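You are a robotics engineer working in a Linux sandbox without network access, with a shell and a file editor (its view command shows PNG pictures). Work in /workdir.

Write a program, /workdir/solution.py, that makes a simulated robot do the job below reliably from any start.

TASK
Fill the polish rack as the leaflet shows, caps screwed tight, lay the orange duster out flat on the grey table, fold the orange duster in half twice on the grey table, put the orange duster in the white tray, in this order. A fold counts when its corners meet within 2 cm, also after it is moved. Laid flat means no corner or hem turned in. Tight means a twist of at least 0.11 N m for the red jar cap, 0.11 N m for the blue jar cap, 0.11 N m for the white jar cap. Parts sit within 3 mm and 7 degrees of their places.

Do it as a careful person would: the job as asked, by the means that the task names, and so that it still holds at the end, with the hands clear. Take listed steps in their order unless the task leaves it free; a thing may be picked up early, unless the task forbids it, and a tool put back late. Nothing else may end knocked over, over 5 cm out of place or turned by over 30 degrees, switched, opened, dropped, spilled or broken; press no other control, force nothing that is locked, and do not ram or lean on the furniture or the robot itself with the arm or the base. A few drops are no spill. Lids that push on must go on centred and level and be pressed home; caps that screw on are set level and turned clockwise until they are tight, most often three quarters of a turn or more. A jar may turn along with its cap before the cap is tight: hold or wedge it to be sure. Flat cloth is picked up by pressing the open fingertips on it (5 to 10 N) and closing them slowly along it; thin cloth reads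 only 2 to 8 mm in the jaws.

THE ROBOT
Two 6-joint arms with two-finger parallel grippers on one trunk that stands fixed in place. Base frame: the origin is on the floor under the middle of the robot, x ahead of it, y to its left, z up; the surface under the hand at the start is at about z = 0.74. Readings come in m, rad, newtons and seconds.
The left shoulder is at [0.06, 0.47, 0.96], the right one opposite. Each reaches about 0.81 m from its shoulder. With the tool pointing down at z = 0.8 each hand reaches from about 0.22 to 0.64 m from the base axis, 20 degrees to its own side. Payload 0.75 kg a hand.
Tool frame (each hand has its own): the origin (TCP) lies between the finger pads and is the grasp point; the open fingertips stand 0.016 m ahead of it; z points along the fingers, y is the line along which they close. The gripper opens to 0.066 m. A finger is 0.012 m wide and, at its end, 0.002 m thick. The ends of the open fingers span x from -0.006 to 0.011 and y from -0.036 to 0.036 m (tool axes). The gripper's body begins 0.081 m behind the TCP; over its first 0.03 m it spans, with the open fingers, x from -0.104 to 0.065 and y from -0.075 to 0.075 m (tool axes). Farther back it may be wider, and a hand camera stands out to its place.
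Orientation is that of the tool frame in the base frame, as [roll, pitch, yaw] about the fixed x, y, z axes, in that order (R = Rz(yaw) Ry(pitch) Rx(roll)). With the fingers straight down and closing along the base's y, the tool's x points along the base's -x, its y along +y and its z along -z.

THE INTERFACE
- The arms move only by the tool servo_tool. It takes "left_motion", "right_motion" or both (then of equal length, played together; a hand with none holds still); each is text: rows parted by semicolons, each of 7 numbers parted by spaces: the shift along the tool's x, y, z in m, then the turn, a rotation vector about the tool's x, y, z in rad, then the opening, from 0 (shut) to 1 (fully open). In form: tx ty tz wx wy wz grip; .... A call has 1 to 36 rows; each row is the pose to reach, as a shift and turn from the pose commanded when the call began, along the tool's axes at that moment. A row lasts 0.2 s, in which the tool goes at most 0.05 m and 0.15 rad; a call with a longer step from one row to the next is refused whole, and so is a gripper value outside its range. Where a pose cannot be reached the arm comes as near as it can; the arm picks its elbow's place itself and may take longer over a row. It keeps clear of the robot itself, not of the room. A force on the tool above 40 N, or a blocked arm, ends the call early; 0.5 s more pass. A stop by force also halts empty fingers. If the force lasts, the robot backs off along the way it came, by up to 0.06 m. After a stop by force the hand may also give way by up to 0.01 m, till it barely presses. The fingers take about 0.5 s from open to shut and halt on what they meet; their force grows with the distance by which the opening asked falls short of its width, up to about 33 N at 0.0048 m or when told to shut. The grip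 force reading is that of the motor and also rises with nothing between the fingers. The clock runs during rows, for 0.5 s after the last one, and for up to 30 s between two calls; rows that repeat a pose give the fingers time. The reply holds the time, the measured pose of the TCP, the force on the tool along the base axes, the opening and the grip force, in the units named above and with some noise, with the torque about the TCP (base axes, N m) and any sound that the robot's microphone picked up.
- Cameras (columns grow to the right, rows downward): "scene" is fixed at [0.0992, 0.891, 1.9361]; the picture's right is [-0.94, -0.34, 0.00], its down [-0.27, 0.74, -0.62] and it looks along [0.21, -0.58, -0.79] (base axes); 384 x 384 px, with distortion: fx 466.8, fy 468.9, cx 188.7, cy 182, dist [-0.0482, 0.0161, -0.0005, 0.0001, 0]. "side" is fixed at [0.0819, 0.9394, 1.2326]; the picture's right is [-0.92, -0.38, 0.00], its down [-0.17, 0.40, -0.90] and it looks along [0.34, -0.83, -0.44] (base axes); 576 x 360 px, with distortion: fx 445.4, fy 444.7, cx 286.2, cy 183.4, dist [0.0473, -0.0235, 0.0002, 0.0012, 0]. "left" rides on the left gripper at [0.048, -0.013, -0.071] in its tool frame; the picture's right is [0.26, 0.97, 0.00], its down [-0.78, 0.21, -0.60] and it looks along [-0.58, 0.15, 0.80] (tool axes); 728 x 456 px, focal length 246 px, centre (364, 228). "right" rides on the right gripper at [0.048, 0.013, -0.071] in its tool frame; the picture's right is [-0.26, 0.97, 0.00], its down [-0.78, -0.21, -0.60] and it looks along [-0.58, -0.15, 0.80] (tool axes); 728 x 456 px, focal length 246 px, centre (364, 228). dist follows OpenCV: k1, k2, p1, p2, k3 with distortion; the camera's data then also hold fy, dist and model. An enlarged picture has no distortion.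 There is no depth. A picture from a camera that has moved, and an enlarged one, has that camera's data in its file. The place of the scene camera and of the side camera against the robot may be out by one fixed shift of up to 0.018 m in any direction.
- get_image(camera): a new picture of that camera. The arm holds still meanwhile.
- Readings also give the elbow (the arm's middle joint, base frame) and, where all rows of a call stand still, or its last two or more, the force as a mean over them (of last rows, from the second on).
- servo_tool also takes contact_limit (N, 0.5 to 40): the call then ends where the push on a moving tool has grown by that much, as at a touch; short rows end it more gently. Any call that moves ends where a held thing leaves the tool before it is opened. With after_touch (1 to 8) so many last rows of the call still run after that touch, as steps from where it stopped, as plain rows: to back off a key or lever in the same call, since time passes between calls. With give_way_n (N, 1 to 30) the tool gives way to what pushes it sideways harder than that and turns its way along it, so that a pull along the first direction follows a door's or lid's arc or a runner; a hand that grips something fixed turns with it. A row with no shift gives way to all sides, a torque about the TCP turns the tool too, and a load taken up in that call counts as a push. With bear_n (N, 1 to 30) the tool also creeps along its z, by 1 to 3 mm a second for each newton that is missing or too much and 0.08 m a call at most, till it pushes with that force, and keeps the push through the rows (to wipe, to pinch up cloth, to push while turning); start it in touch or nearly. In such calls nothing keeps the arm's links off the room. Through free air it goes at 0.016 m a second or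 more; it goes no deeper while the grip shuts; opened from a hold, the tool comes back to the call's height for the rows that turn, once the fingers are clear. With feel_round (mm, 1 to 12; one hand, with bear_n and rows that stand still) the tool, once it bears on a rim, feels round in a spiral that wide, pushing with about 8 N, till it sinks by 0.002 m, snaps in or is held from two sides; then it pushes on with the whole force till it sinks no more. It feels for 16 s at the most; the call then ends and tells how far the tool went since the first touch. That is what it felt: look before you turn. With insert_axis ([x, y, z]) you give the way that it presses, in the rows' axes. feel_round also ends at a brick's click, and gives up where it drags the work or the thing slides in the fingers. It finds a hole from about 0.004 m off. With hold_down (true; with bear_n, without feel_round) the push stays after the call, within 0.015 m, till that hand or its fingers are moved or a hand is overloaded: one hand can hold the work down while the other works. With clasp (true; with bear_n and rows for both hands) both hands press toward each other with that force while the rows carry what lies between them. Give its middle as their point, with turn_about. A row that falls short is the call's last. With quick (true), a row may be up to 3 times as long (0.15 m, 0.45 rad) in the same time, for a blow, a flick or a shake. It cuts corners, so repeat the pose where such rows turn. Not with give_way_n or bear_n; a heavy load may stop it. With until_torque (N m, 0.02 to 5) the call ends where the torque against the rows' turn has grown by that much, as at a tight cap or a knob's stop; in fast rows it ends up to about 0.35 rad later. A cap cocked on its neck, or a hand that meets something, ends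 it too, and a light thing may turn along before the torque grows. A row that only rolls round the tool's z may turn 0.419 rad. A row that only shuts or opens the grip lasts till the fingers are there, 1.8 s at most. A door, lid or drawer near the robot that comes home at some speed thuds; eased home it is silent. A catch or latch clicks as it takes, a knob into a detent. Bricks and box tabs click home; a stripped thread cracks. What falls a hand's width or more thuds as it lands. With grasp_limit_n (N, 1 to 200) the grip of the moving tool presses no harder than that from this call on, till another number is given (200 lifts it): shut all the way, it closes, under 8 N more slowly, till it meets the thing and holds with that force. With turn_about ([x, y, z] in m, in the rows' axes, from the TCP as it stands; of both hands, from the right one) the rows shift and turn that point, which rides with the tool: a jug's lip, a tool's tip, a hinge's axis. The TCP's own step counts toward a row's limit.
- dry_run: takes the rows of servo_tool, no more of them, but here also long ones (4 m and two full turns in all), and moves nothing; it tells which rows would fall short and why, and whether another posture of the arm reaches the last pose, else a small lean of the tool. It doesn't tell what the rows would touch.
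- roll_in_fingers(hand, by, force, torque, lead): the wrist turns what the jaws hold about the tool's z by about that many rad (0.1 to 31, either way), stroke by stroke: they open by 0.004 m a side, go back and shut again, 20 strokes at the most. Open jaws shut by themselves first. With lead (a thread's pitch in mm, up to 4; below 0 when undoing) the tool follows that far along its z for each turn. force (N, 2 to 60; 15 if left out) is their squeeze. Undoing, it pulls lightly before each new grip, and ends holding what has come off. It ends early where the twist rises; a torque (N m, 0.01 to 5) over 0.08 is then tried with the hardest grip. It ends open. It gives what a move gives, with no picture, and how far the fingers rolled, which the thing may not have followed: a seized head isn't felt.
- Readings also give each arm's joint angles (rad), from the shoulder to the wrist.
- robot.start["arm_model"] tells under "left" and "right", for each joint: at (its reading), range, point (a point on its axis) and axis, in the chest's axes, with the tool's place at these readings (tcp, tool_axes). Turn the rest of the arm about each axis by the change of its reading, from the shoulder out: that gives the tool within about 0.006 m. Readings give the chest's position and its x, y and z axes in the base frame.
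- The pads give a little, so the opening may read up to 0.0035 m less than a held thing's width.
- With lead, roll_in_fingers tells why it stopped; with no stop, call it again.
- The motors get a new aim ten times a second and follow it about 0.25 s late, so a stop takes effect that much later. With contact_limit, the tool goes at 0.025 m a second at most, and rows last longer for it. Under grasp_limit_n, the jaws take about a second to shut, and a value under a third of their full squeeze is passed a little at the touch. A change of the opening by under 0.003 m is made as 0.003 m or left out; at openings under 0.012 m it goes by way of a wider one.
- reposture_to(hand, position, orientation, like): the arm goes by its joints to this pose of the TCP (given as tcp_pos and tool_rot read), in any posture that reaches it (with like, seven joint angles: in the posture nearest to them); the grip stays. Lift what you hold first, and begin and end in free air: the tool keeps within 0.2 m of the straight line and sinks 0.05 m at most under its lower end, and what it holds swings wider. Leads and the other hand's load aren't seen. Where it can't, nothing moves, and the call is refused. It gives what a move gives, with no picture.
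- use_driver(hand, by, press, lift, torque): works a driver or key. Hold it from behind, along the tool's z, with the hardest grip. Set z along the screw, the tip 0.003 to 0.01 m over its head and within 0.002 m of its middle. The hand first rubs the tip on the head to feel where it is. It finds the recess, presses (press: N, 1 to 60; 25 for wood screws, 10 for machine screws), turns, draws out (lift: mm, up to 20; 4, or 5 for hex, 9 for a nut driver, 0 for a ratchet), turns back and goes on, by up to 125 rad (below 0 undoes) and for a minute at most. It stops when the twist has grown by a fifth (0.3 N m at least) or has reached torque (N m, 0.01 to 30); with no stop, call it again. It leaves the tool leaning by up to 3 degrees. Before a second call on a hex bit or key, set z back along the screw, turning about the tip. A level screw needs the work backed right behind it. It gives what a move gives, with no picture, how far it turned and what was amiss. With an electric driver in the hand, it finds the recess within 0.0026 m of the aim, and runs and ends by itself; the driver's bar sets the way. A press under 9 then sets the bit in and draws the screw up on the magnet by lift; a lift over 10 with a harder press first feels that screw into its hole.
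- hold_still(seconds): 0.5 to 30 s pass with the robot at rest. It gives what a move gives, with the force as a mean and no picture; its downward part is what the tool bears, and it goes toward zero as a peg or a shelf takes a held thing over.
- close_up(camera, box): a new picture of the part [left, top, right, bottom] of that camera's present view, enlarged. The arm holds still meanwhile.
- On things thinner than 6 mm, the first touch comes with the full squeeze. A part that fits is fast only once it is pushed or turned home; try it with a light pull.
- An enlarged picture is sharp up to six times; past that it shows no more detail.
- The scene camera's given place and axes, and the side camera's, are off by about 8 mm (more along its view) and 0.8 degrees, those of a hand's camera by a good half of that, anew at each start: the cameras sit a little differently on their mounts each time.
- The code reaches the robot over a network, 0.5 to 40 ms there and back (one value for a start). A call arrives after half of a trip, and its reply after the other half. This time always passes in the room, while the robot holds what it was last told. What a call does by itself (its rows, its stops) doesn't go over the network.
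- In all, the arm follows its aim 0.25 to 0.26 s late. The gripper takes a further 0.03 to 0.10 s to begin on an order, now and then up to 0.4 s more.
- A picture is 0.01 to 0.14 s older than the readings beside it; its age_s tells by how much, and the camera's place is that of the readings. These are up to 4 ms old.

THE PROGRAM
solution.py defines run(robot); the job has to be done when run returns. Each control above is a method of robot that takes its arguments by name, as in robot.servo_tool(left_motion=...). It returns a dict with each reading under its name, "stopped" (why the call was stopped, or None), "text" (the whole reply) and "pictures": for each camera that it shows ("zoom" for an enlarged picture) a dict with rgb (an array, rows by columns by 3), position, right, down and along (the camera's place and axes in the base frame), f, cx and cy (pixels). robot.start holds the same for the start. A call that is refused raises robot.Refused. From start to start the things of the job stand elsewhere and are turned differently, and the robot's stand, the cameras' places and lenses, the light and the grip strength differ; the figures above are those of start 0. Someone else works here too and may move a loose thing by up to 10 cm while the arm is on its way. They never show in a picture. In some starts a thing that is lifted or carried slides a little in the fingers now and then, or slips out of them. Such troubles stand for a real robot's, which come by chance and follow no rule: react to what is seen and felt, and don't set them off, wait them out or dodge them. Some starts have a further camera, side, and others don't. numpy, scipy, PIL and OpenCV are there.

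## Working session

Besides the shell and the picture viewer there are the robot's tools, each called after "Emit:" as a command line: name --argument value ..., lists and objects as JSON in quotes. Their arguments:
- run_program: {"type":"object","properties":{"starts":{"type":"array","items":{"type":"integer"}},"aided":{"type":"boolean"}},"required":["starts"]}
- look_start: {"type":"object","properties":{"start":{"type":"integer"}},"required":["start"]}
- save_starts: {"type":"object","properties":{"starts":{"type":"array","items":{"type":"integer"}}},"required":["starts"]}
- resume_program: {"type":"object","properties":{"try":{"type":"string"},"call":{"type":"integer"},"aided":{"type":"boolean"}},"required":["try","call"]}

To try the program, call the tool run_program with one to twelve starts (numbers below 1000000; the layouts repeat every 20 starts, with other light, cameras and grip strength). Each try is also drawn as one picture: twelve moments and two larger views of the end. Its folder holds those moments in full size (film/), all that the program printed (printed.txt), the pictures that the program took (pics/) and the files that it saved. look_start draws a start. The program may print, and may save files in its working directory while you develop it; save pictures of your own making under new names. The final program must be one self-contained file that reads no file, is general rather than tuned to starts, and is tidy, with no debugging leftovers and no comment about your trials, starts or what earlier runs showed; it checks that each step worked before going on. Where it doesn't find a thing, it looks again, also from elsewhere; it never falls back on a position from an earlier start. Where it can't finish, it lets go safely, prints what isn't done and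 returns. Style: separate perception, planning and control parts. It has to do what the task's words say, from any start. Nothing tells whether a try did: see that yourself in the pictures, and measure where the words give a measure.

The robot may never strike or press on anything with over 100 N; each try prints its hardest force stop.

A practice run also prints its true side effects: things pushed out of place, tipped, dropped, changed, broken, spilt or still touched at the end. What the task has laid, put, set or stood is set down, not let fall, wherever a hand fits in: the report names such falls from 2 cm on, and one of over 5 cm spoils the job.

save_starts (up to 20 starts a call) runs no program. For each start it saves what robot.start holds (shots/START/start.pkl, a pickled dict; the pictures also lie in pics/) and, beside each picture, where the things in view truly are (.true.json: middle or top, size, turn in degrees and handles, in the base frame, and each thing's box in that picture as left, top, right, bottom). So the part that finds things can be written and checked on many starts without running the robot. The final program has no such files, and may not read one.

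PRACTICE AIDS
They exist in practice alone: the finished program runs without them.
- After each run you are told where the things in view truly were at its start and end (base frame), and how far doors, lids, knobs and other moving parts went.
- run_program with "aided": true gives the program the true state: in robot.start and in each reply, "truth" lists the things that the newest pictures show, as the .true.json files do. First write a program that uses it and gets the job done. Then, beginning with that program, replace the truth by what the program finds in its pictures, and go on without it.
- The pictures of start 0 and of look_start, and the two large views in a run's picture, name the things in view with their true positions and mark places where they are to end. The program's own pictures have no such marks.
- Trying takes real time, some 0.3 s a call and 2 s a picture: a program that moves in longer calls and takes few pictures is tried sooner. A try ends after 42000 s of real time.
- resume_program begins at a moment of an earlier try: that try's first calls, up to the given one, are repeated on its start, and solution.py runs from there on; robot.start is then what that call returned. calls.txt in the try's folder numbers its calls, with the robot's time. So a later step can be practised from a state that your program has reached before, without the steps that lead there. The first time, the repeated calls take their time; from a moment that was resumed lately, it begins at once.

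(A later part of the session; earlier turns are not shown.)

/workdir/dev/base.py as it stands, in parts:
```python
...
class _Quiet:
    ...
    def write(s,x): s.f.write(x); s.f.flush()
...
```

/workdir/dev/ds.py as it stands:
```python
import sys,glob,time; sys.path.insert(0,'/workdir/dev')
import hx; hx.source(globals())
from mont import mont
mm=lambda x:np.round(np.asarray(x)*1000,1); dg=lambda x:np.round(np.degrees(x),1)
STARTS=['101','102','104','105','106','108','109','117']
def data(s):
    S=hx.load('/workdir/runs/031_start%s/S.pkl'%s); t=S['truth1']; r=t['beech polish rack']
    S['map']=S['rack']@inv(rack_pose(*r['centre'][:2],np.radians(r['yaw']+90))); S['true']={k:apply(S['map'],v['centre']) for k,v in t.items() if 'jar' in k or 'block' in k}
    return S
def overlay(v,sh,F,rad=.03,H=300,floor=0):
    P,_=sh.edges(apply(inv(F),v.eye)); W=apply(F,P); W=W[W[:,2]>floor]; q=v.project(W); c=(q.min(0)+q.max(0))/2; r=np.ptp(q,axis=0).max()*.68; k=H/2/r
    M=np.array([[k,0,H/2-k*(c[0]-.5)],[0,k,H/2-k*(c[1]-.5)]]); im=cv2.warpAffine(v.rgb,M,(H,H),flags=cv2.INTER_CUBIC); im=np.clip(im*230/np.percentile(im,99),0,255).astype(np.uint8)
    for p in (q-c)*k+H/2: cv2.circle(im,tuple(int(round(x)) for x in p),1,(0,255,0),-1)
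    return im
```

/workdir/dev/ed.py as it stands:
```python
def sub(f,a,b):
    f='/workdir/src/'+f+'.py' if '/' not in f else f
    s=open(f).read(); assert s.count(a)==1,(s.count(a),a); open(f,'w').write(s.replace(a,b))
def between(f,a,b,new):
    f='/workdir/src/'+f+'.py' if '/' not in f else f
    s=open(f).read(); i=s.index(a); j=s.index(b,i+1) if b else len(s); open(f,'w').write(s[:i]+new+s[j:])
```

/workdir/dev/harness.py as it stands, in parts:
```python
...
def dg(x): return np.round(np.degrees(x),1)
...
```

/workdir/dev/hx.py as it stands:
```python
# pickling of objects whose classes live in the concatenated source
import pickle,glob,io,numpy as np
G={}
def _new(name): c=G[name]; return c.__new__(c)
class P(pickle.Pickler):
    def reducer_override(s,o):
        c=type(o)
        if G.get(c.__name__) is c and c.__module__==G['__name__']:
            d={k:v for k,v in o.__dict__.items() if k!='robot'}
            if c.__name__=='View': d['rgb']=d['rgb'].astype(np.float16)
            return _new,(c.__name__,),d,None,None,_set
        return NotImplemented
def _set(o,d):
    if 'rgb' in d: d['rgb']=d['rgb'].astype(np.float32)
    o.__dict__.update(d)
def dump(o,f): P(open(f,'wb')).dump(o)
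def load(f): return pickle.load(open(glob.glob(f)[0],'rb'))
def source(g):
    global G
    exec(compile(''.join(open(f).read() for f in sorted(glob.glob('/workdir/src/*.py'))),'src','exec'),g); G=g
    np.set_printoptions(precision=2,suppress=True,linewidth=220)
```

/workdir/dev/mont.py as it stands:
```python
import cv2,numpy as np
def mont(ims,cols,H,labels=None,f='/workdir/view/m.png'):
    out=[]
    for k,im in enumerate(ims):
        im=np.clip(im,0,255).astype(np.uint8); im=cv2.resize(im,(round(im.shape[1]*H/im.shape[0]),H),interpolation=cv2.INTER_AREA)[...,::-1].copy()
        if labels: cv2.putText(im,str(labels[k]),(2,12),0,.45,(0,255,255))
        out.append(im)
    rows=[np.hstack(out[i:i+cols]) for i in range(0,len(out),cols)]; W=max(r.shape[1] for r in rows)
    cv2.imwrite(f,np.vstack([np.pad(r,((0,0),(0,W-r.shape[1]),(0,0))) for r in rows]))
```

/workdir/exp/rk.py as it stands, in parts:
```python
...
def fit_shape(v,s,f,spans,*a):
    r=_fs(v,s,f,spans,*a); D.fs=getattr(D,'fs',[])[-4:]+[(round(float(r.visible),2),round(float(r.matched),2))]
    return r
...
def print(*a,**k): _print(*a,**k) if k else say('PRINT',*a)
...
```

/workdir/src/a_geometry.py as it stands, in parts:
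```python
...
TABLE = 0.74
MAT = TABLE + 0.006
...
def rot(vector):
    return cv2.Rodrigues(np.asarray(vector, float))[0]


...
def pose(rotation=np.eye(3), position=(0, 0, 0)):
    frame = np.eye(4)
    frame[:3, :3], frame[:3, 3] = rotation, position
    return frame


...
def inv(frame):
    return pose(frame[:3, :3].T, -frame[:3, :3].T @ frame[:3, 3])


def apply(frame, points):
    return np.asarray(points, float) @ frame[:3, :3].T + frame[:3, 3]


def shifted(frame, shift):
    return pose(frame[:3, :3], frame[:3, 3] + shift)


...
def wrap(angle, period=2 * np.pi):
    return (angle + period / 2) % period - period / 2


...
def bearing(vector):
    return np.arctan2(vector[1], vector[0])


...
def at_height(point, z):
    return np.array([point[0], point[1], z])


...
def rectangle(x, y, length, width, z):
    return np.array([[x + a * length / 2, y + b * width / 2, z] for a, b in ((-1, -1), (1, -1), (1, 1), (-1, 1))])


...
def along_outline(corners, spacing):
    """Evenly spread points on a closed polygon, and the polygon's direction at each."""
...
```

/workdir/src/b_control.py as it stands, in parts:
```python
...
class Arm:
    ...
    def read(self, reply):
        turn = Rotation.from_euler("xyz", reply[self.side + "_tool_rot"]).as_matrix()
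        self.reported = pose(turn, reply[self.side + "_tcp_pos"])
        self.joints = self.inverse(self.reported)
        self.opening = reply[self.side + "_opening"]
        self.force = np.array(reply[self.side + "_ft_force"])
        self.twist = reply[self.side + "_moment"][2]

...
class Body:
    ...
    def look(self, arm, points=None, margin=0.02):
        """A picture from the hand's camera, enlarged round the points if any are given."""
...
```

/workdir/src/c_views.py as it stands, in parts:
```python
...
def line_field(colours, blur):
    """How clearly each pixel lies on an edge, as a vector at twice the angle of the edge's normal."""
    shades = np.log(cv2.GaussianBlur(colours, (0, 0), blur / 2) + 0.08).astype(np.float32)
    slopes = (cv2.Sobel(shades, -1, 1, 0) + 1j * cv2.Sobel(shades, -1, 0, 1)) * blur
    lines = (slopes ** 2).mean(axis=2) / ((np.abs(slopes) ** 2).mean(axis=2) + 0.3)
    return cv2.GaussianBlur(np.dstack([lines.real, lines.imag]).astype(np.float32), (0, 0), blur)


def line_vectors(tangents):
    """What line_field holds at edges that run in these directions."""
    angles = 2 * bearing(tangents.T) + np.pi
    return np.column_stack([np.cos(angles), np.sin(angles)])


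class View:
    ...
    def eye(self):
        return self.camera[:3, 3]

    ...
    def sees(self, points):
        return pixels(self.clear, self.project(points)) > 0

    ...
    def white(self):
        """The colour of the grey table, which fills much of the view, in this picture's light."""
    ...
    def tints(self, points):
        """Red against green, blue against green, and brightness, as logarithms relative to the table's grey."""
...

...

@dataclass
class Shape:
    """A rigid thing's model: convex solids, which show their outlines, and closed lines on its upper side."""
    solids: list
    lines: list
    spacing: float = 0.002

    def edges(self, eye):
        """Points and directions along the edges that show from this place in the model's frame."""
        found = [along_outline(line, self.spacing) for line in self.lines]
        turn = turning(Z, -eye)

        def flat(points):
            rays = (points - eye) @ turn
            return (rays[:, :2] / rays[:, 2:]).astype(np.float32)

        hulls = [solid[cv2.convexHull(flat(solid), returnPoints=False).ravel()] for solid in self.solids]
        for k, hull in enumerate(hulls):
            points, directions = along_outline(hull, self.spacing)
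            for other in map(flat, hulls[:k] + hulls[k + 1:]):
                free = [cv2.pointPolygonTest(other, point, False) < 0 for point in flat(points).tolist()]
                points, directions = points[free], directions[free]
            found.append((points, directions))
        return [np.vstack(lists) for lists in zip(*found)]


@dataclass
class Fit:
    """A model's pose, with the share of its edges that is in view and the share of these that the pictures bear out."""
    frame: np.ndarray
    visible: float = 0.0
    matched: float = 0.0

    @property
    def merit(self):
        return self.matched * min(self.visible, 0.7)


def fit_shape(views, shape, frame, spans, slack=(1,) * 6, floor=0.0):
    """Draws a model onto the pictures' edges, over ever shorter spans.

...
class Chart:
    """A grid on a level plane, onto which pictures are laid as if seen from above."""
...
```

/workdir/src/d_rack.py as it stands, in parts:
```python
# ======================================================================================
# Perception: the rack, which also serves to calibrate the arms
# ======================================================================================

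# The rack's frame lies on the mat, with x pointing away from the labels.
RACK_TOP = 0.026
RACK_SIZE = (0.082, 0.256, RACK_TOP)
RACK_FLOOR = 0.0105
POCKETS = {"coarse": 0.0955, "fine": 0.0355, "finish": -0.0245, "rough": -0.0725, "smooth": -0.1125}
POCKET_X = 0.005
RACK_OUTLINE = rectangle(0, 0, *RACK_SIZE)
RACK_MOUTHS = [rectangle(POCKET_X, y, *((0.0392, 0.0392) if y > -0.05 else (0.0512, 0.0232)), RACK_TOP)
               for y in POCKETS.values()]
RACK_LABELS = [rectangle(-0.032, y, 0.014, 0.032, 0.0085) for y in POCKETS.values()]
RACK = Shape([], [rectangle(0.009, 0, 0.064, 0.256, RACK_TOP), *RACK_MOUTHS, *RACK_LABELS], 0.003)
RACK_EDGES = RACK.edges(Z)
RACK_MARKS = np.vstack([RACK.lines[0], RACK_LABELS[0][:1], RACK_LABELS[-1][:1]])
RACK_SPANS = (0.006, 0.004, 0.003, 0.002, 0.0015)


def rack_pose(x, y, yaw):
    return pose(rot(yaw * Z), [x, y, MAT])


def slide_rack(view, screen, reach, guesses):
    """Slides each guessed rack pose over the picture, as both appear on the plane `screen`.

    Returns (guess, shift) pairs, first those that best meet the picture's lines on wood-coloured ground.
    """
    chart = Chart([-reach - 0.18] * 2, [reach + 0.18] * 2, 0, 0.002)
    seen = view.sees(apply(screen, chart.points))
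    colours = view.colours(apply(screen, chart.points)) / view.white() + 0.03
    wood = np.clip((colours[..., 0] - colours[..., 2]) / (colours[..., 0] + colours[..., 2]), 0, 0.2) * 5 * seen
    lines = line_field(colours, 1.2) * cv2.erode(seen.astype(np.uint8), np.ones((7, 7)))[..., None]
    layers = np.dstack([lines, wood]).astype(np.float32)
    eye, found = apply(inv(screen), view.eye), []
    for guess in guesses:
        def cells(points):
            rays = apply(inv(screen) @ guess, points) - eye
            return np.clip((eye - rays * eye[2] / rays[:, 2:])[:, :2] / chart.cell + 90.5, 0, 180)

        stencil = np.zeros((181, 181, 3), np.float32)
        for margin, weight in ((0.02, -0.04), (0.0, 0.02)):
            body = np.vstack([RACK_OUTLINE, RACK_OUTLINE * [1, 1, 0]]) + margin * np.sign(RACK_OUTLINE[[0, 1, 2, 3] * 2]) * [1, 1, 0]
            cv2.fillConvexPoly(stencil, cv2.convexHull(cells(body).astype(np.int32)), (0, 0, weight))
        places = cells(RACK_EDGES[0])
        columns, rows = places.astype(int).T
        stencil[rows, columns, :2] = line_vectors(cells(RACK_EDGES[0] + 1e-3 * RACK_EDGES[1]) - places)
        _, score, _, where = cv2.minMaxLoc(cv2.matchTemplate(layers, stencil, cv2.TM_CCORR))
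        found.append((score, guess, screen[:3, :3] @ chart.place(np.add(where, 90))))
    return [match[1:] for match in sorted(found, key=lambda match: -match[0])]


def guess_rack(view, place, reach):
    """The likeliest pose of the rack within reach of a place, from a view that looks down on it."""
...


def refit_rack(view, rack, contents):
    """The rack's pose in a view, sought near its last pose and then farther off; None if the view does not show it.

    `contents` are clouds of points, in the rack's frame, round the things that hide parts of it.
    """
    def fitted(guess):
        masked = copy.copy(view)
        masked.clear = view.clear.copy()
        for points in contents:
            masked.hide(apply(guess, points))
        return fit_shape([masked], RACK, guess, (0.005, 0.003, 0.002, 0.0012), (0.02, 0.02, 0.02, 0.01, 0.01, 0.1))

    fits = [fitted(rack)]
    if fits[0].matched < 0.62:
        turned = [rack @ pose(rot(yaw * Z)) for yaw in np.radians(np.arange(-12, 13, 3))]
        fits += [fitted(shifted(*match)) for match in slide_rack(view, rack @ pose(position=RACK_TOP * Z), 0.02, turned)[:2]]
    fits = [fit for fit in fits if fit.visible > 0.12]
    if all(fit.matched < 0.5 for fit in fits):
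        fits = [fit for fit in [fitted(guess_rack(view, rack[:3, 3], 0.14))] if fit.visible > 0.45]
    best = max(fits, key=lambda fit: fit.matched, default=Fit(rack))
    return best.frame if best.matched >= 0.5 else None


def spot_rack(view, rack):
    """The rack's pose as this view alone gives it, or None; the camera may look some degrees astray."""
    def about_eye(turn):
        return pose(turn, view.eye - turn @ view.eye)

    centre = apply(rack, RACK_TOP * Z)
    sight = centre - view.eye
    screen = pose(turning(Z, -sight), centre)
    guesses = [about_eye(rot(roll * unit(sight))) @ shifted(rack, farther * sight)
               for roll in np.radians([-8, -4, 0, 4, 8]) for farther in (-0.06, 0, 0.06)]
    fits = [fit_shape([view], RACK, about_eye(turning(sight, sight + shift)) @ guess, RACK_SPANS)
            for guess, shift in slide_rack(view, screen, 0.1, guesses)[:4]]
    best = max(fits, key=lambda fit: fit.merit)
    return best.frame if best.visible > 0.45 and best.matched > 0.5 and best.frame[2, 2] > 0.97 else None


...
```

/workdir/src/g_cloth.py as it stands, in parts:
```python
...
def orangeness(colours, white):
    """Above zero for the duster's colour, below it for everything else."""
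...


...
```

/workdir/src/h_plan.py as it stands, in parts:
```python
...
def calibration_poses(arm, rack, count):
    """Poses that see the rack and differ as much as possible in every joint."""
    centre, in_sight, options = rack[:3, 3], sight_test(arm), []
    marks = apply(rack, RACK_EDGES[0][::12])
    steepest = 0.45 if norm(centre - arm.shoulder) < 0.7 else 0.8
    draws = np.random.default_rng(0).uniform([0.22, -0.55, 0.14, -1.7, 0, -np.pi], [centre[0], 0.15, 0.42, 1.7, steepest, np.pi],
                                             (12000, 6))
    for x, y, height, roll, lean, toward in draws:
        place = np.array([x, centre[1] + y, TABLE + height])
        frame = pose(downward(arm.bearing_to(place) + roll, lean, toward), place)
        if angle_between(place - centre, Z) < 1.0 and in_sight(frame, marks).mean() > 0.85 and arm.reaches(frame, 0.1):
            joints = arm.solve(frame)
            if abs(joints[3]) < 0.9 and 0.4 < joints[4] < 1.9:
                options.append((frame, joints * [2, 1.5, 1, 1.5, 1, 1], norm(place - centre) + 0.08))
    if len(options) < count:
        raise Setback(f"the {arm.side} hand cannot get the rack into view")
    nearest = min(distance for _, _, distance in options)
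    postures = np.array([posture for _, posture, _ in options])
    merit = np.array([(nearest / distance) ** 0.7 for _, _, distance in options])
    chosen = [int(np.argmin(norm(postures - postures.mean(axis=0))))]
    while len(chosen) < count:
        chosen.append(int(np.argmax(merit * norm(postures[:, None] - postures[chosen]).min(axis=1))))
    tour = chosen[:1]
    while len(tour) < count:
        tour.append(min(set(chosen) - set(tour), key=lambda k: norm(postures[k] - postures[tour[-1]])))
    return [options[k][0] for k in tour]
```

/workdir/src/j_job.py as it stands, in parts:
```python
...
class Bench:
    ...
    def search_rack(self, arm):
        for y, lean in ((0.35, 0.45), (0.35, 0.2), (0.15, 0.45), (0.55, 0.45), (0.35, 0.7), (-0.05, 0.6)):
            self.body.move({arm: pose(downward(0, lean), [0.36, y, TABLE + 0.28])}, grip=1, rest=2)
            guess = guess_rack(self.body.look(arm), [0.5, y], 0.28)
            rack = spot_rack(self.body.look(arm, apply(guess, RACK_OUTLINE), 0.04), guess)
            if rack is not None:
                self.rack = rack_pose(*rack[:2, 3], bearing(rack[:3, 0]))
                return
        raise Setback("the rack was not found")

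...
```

View /workdir/view/m.png

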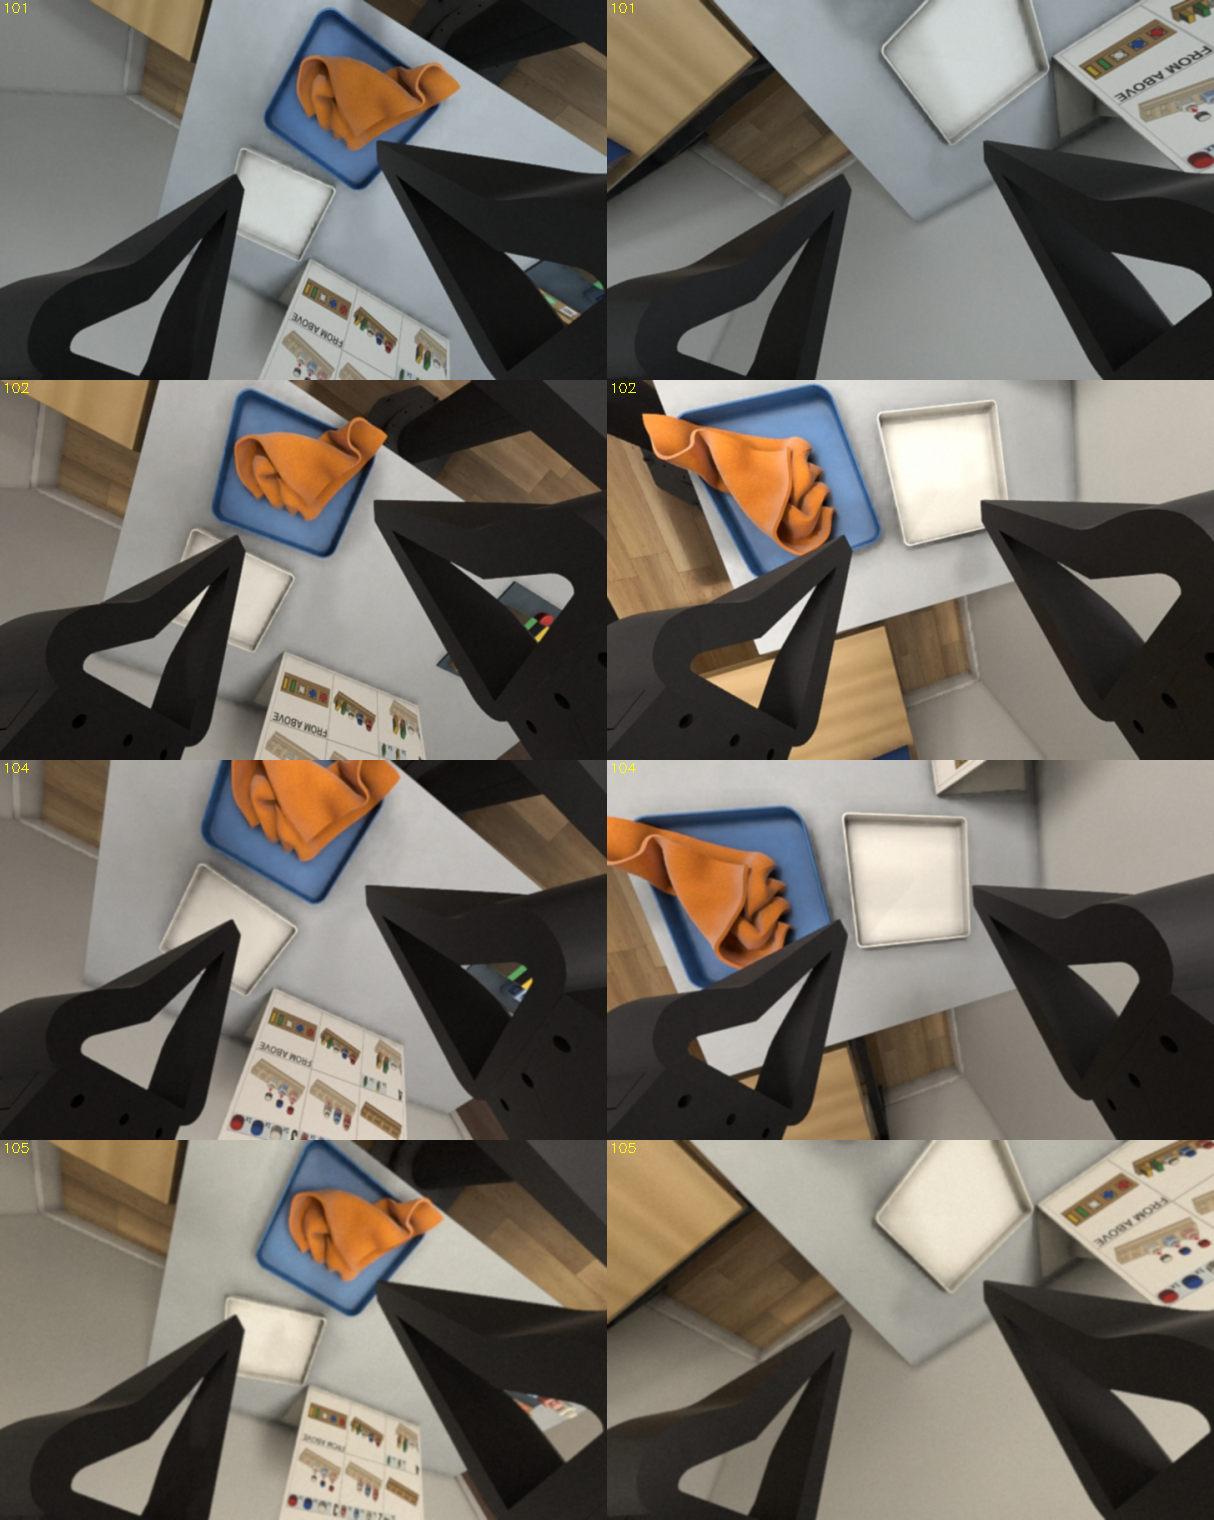

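```bash
cd /workdir && cat > /tmp/e.py <<'E'
exec(open('dev/ed.py').read())
# generic sliding search
s=open('src/d_rack.py').read()
a=s.index('def slide_rack('); b=s.index('def refit_rack(')
s=s[:a]+s[b:]
s=s.replace('''RACK = Shape([], [rectangle(0.009, 0, 0.064, 0.256, RACK_TOP), *RACK_MOUTHS, *RACK_LABELS], 0.003)
RACK_EDGES = RACK.edges(Z)
RACK_MARKS = np.vstack([RACK.lines[0], RACK_LABELS[0][:1], RACK_LABELS[-1][:1]])
''','''RACK_LINES = [rectangle(0.009, 0, 0.064, 0.256, RACK_TOP), *RACK_MOUTHS, *RACK_LABELS]
RACK = Pattern("rack", RACK_SIZE, Shape([], RACK_LINES, 0.003), 1, lambda red, green, blue: 5 * (red - blue) / (red + blue))
RACK_MARKS = np.vstack([RACK_LINES[0], RACK_LABELS[0][:1], RACK_LABELS[-1][:1]])
''')
s=s.replace('fit_shape([masked], RACK,','fit_shape([masked], RACK.shape,').replace('fit_shape([view], RACK,','fit_shape([view], RACK.shape,')
s=s.replace('slide_rack(view,','RACK.slide(view,').replace('guess_rack(view, rack[:3, 3], 0.14)','RACK.guesses(view, at_height(rack[:3, 3], MAT), 0.14)[0]')
open('src/d_rack.py','w').write(s)
sub('h_plan','RACK_EDGES[0][::12]','RACK.shape.edges(Z)[0][::12]')
sub('j_job','guess_rack(self.body.look(arm), [0.5, y], 0.28)','RACK.guesses(self.body.look(arm), [0.5, y, MAT], 0.28)[0]')
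open('src/c_views.py','a').write('''@dataclass
class Pattern:
    """A low, boxy thing as it looks from above: its lines, its symmetry and how much a colour is like its own."""
    name: str
    size: tuple
    shape: Shape
    turns: int
    likeness: object

    def box(self, margin=0.0):
        return np.vstack([rectangle(0, 0, self.size[0] + 2 * margin, self.size[1] + 2 * margin, z) for z in (0, self.size[2])])

    def slide(self, view, screen, reach, guesses):
        """Slides each guessed pose over the picture, as both appear on the plane `screen`.

        Returns (guess, shift) pairs, first those that best meet the picture's lines on ground of the right colour.
        """
        chart = Chart([-reach - 0.18] * 2, [reach + 0.18] * 2, 0, 0.002)
        seen = view.sees(apply(screen, chart.points))
        colours = view.colours(apply(screen, chart.points)) / view.white() + 0.03
        lines = line_field(colours, 1.2) * cv2.erode(seen.astype(np.uint8), np.ones((7, 7)))[..., None]
        layers = np.dstack([lines, np.clip(self.likeness(*np.moveaxis(colours, -1, 0)), 0, 1) * seen]).astype(np.float32)
        eye, (edges, directions), found = apply(inv(screen), view.eye), self.shape.edges(Z), []
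        for guess in guesses:
            def cells(points):
                rays = apply(inv(screen) @ guess, points) - eye
                return np.clip((eye - rays * eye[2] / rays[:, 2:])[:, :2] / chart.cell + 90.5, 0, 180)

            stencil = np.zeros((181, 181, 3), np.float32)
            for margin, weight in ((0.02, -0.04), (0.0, 0.02)):
                cv2.fillConvexPoly(stencil, cv2.convexHull(cells(self.box(margin)).astype(np.int32)), (0, 0, weight))
            columns, rows = cells(edges).astype(int).T
            stencil[rows, columns, :2] = line_vectors(cells(edges + 1e-3 * directions) - cells(edges))
            _, score, _, where = cv2.minMaxLoc(cv2.matchTemplate(layers, stencil, cv2.TM_CCORR))
            found.append((score, guess, screen[:3, :3] @ chart.place(np.add(where, 90))))
        return [match[1:] for match in sorted(found, key=lambda match: -match[0])]

    def guesses(self, view, place, reach):
        """The likeliest poses within reach of a place on the ground, from a view that looks down on it."""
        turned = [pose(rot(yaw * Z), place) for yaw in np.radians(np.arange(-180 / self.turns, 180 / self.turns, 4))]
        return [shifted(*match) for match in self.slide(view, pose(position=place + self.size[2] * Z), reach, turned)[:3]]


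''')
open('src/f_table.py','w').write('''# ======================================================================================
# Perception: the dish, the tray and the free part of the table
# ======================================================================================

def tray_pattern(name, size, turns, likeness):
    rim = [rectangle(0, 0, size[0] - inset, size[1] - inset, size[2]) for inset in (0, 0.007)]
    return Pattern(name, size, Shape([], rim, 0.003), turns, likeness)


DISH = tray_pattern("dish", (0.21, 0.24, 0.03), 2, lambda red, green, blue: 4 * (blue - red) / (blue + red))
TRAY = tray_pattern("tray", (0.215, 0.215, 0.025), 4, lambda red, green, blue: 8 * (np.minimum(red, blue) - 1))


def find_tray(view, pattern, place, reach):
    """The pose of the dish or the tray within reach of a place, or None."""
    fits = [fit_shape([view], pattern.shape, guess, (0.008, 0.005, 0.003), (0.03, 0.03, 1e-4, 1e-4, 1e-4, 0.2))
            for guess in pattern.guesses(view, at_height(place, TABLE), reach)]
    best = max(fits, key=lambda fit: fit.merit)
    return best


def bare_run(views, start, direction):
    """How far bare table stretches from a point, as the median over a few lines side by side; None if out of sight."""
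    steps = np.arange(0, 0.45, 0.002)
    lines = start + steps[:, None] * direction + np.linspace(-0.03, 0.03, 7)[:, None, None] * np.cross(Z, direction)
    seen = np.array([view.sees(lines) for view in views])
    bare = (seen & np.array([np.all(np.abs(view.tints(lines)) < [0.12, 0.12, 0.45], axis=-1) for view in views])).any(axis=0)
    ends = np.argmin(bare, axis=1)
    sure = seen.any(axis=0)[np.arange(len(ends)), np.minimum(ends + 3, len(steps) - 1)] & (ends > 0)
    return np.median(steps[ends[sure]]) if sure.sum() > 3 else None


''')
E
python /tmp/e.py; grep -n "RACK_EDGES\|guess_rack\|slide_rack" src/*.py exp/rk.py; cat > dev/t11.py <<'E'
exec(open('/workdir/dev/ds.py').read())
for s in STARTS:
    S=data(s); T=S.get('truth2',S['truth1']); out=[]
    for pat,name,place in ((DISH,'blue dish',[.42,-.3]),(TRAY,'linen tray',[.65,-.33])):
        t=T.get(name); c=apply(S['map'],t.get('centre',t.get('top'))) if t else None
        for v in S['table'][:2]:
            t0=time.time(); f=find_tray(v,pat,place,.2)
            out.append('%s v%.2f m%.2f %s %s'%(pat.name,f.visible,f.matched,mm(f.frame[:2,3]-(c[:2] if t else 0)),dg(wrap(bearing(f.frame[:3,0])-np.radians(t['yaw'] if t else 0),np.pi/2))))
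    r=S['rack'][:3,3]; p=np.array([r[0]-.12,r[1]-.25,TABLE])
    print(s,*out,sep=' | '); V=S['table']+S['survey']
    a,b=bare_run(V,p,-X),bare_run(V,p,Y); m=apply(S['map'],T['hard rubber board']['centre']); print('    edge',a and mm(p[0]-a-(m[0]-.2)),'mat',b and mm(p[1]+b-(m[1]-.145)),round(time.time()-t0,1))
E
python dev/t11.py
```

```text
101 | dish v0.92 m0.38 [6.  1.8] 1.9 | dish v0.61 m0.29 [214.  -25.2] 14.1 | tray v0.76 m0.39 [ 2.7 -0.9] -0.4 | tray v0.74 m0.42 [7.9 0.9] 0.5
    edge -6.0 mat -1.5 0.5
102 | dish v1.00 m0.32 [ 1.2 -0.8] 0.8 | dish v0.82 m0.32 [ 1.5 -3.4] 1.1 | tray v1.00 m0.33 [-256.2   16.3] 7.3 | tray v0.88 m0.53 [ 0.6 -3.7] 0.1
    edge None mat -0.4 0.4
104 | dish v0.71 m0.38 [0.3 0.7] -0.7 | dish v0.71 m0.29 [ 3.  -2.9] -1.2 | tray v0.82 m0.34 [-5.1 -2.2] -0.8 | tray v1.00 m0.46 [-0.6 -2.3] -1.3
    edge -16.0 mat 2.2 0.5
105 | dish v0.92 m0.34 [ 2.1 -1.1] 1.0 | dish v0.68 m0.23 [218.7 -29.2] 18.6 | tray v0.77 m0.47 [-1.4 -5.9] 0.0 | tray v0.81 m0.30 [ 2.3 -2.4] -0.7
    edge -8.0 mat -0.2 0.5
106 | dish v0.86 m0.33 [ 1.4 -1.2] 0.2 | dish v0.57 m0.20 [  54.5 -269.5] 4.4 | tray v0.87 m0.47 [-266.1  127.9] 13.0 | tray v0.92 m0.39 [ 2.4 -4.5] -1.2
    edge -8.0 mat 0.3 0.5
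108 | dish v0.78 m0.28 [  1.3 -11.9] -0.5 | dish v0.43 m0.23 [ -0.4 -27.5] 2.0 | tray v0.72 m0.49 [ 0.1 -3.8] 0.2 | tray v0.70 m0.53 [ 0.4 -4.7] 0.4
    edge -10.0 mat 1.6 0.4
109 | dish v0.99 m0.39 [ 1.8 -0.1] 0.2 | dish v0.92 m0.50 [ 1.3 -0. ] 0.7 | tray v0.69 m0.43 [-1.2 -1.5] -0.9 | tray v0.92 m0.39 [ 2.  -1.1] 1.9
    edge -10.0 mat -0.2 0.5
117 | dish v0.90 m0.27 [ 1.3 -0.2] -0.6 | dish v0.97 m0.50 [ 4.2 -1.1] -0.0 | tray v0.71 m0.45 [-0.4 -1.2] -0.1 | tray v1.00 m0.59 [ 0.8 -3.7] 0.2
    edge -12.0 mat 0.8 0.5
```

```bash
cd /workdir && cat > /tmp/e.py <<'E'
exec(open('dev/ed.py').read())
between('f_table','def find_tray(','def bare_run(','''def find_tray(view, pattern, place, reach):
    """The pose of the dish or the tray within reach of a place, or None."""
    floor = np.vstack([along_outline(pattern.box(-inset)[:4], 0.01)[0] for inset in (0.02, 0.035, 0.05)]) + 0.004 * Z
    for guess in pattern.guesses(view, at_height(place, TABLE), reach):
        fit = fit_shape([view], pattern.shape, guess, (0.008, 0.005, 0.003), (0.03, 0.03, 1e-4, 1e-4, 1e-4, 0.2))
        points = apply(fit.frame, floor)
        colours, white = view.colours(points[view.sees(points)]), view.white()
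        colours = colours[orangeness(colours, white) < 0] / white + 0.03
        print('   ',pattern.name,round(fit.visible,2),round(fit.matched,2),len(colours),np.round(np.percentile(pattern.likeness(*colours.T),[25,50,75]),2))
        if fit.visible > 0.6 and fit.matched > 0.2 and len(colours) > 30 and np.median(pattern.likeness(*colours.T)) > 0.4:
            return fit.frame
    return None


''')
E
python /tmp/e.py; cat > dev/t11.py <<'E'
exec(open('/workdir/dev/ds.py').read())
for s in STARTS:
    S=data(s); T=S.get('truth2',S['truth1']); out=[]
    for pat,name,place in ((DISH,'blue dish',[.42,-.3]),(TRAY,'linen tray',[.65,-.33])):
        t=T.get(name); c=apply(S['map'],t.get('centre',t.get('top'))) if t else None
        for v in S['table'][:2]:
            f=find_tray(v,pat,place,.2)
            out.append('%s %s %s'%(pat.name,mm(f[:2,3]-(c[:2] if t else 0)),dg(wrap(bearing(f[:3,0])-np.radians(t['yaw'] if t else 0),np.pi/2))) if f is not None else '-')
    print(s,*out,sep=' | ')
E
python dev/t11.py | awk '/^ /{printf "%s;",$0;next}{print "\n" $0}' | sed 's/  */ /g' | cut -c1-420
```

```text
 dish 0.92 0.38 110 [0.95 1. 1.09]; dish 0.66 0.18 140 [0.05 0.06 0.07]; dish 0.61 0.29 124 [-0.07 -0.05 -0.04]; dish 0.63 0.22 129 [-0.07 -0.05 -0.04]; tray 0.76 0.39 143 [1.25 1.67 1.96]; tray 0.75 0.39 153 [1.75 2.01 2.64];
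101 | dish [6. 1.8] 1.9 | - | tray [ 2.7 -0.9] -0.4 | tray [ 9.1 -0.2] 1.9
 dish 1.0 0.32 113 [0.97 1. 1.04]; dish 0.82 0.32 113 [0.91 0.98 1.04]; tray 1.0 0.33 94 [-3.65 -3.39 -3.15]; tray 1.0 0.21 94 [-3.63 -3.38 -3.16]; tray 1.0 0.19 92 [-3.64 -3.38 -3.14]; tray 0.88 0.51 165 [1.88 2.13 2.57];
102 | dish [ 1.2 -0.8] 0.8 | dish [ 1.5 -3.4] 1.1 | - | tray [ 0.5 -3.8] 0.0
 dish 0.71 0.38 93 [1.02 1.05 1.11]; dish 0.71 0.29 88 [1.05 1.16 1.2 ]; tray 0.82 0.34 137 [0.44 0.85 1.38]; tray 1.0 0.46 174 [2. 2.26 2.61];
104 | dish [0.3 0.7] -0.7 | dish [ 3. -2.9] -1.2 | tray [-3.3 -1. ] -2.1 | tray [-0.6 -2.3] -1.3
 dish 0.92 0.34 121 [0.85 0.91 0.96]; dish 0.67 0.17 144 [-0.01 0.02 0.03]; dish 0.68 0.23 141 [-0.08 -0.06 -0.04]; dish 0.69 0.18 146 [-0.08 -0.06 -0.04]; tray 0.77 0.47 135 [1.36 1.66 1.99]; tray 0.81 0.3 163 [1.58 1.87 2.23];
105 | dish [ 2.1 -1.1] 1.0 | - | tray [-1.4 -5.9] 0.0 | tray [ 2.3 -2.4] -0.7
 dish 0.86 0.33 110 [0.83 0.96 1.02]; dish 0.57 0.2 119 [0.03 0.03 0.04]; dish 0.58 0.15 120 [0.03 0.03 0.04]; dish 0.66 0.15 143 [0.03 0.03 0.04]; tray 0.88 0.19 105 [-3.68 -3.51 -3.28]; tray 0.87 0.47 100 [-3.62 -3.5 -3.3 ]; tray 0.66 0.33 82 [0.57 1.06 1.59]; tray 0.93 0.24 173 [1.03 1.46 1.84];
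106 | dish [ 1.4 -1.2] 0.2 | - | tray [-4.4 -0.6] 1.0 | tray [ 1.5 -2.6] 0.9
 dish 0.78 0.28 97 [0.91 1. 1.11]; dish 0.43 0.21 84 [0.9 1.37 1.45]; dish 0.43 0.23 86 [1.07 1.37 1.42]; dish 0.47 0.19 93 [0.08 1.18 1.43]; tray 0.72 0.49 142 [0.87 1.41 1.63]; tray 0.7 0.53 174 [2.2 2.71 2.93];
108 | dish [ 1.3 -11.9] -0.5 | - | tray [ 0.1 -3.8] 0.2 | tray [ 0.4 -4.7] 0.4
 dish 0.99 0.39 117 [0.95 1. 1.07]; dish 0.92 0.5 120 [0.98 1.06 1.14]; tray 1.0 0.27 95 [-3.65 -3.36 -3.12]; tray 1.0 0.24 94 [-3.64 -3.4 -3.1 ]; tray 0.69 0.43 94 [0.99 1.62 2.12]; tray 0.92 0.39 174 [1.96 2.42 2.88];
109 | dish [ 1.8 -0.1] 0.2 | dish [ 1.3 -0. ] 0.7 | tray [-1.2 -1.5] -0.9 | tray [ 2. -1.1] 1.9
 dish 0.9 0.27 112 [1. 1.05 1.09]; dish 0.97 0.5 109 [1.08 1.18 1.23]; tray 0.71 0.45 148 [0.92 1.36 1.57]; tray 1.0 0.59 174 [1.96 2.37 2.83];
117 | dish [ 1.3 -0.2] -0.6 | dish [ 4.2 -1.1] -0.0 | tray [-0.4 -1.2] -0.1 | tray [ 0.8 -3.7] 0.2
```

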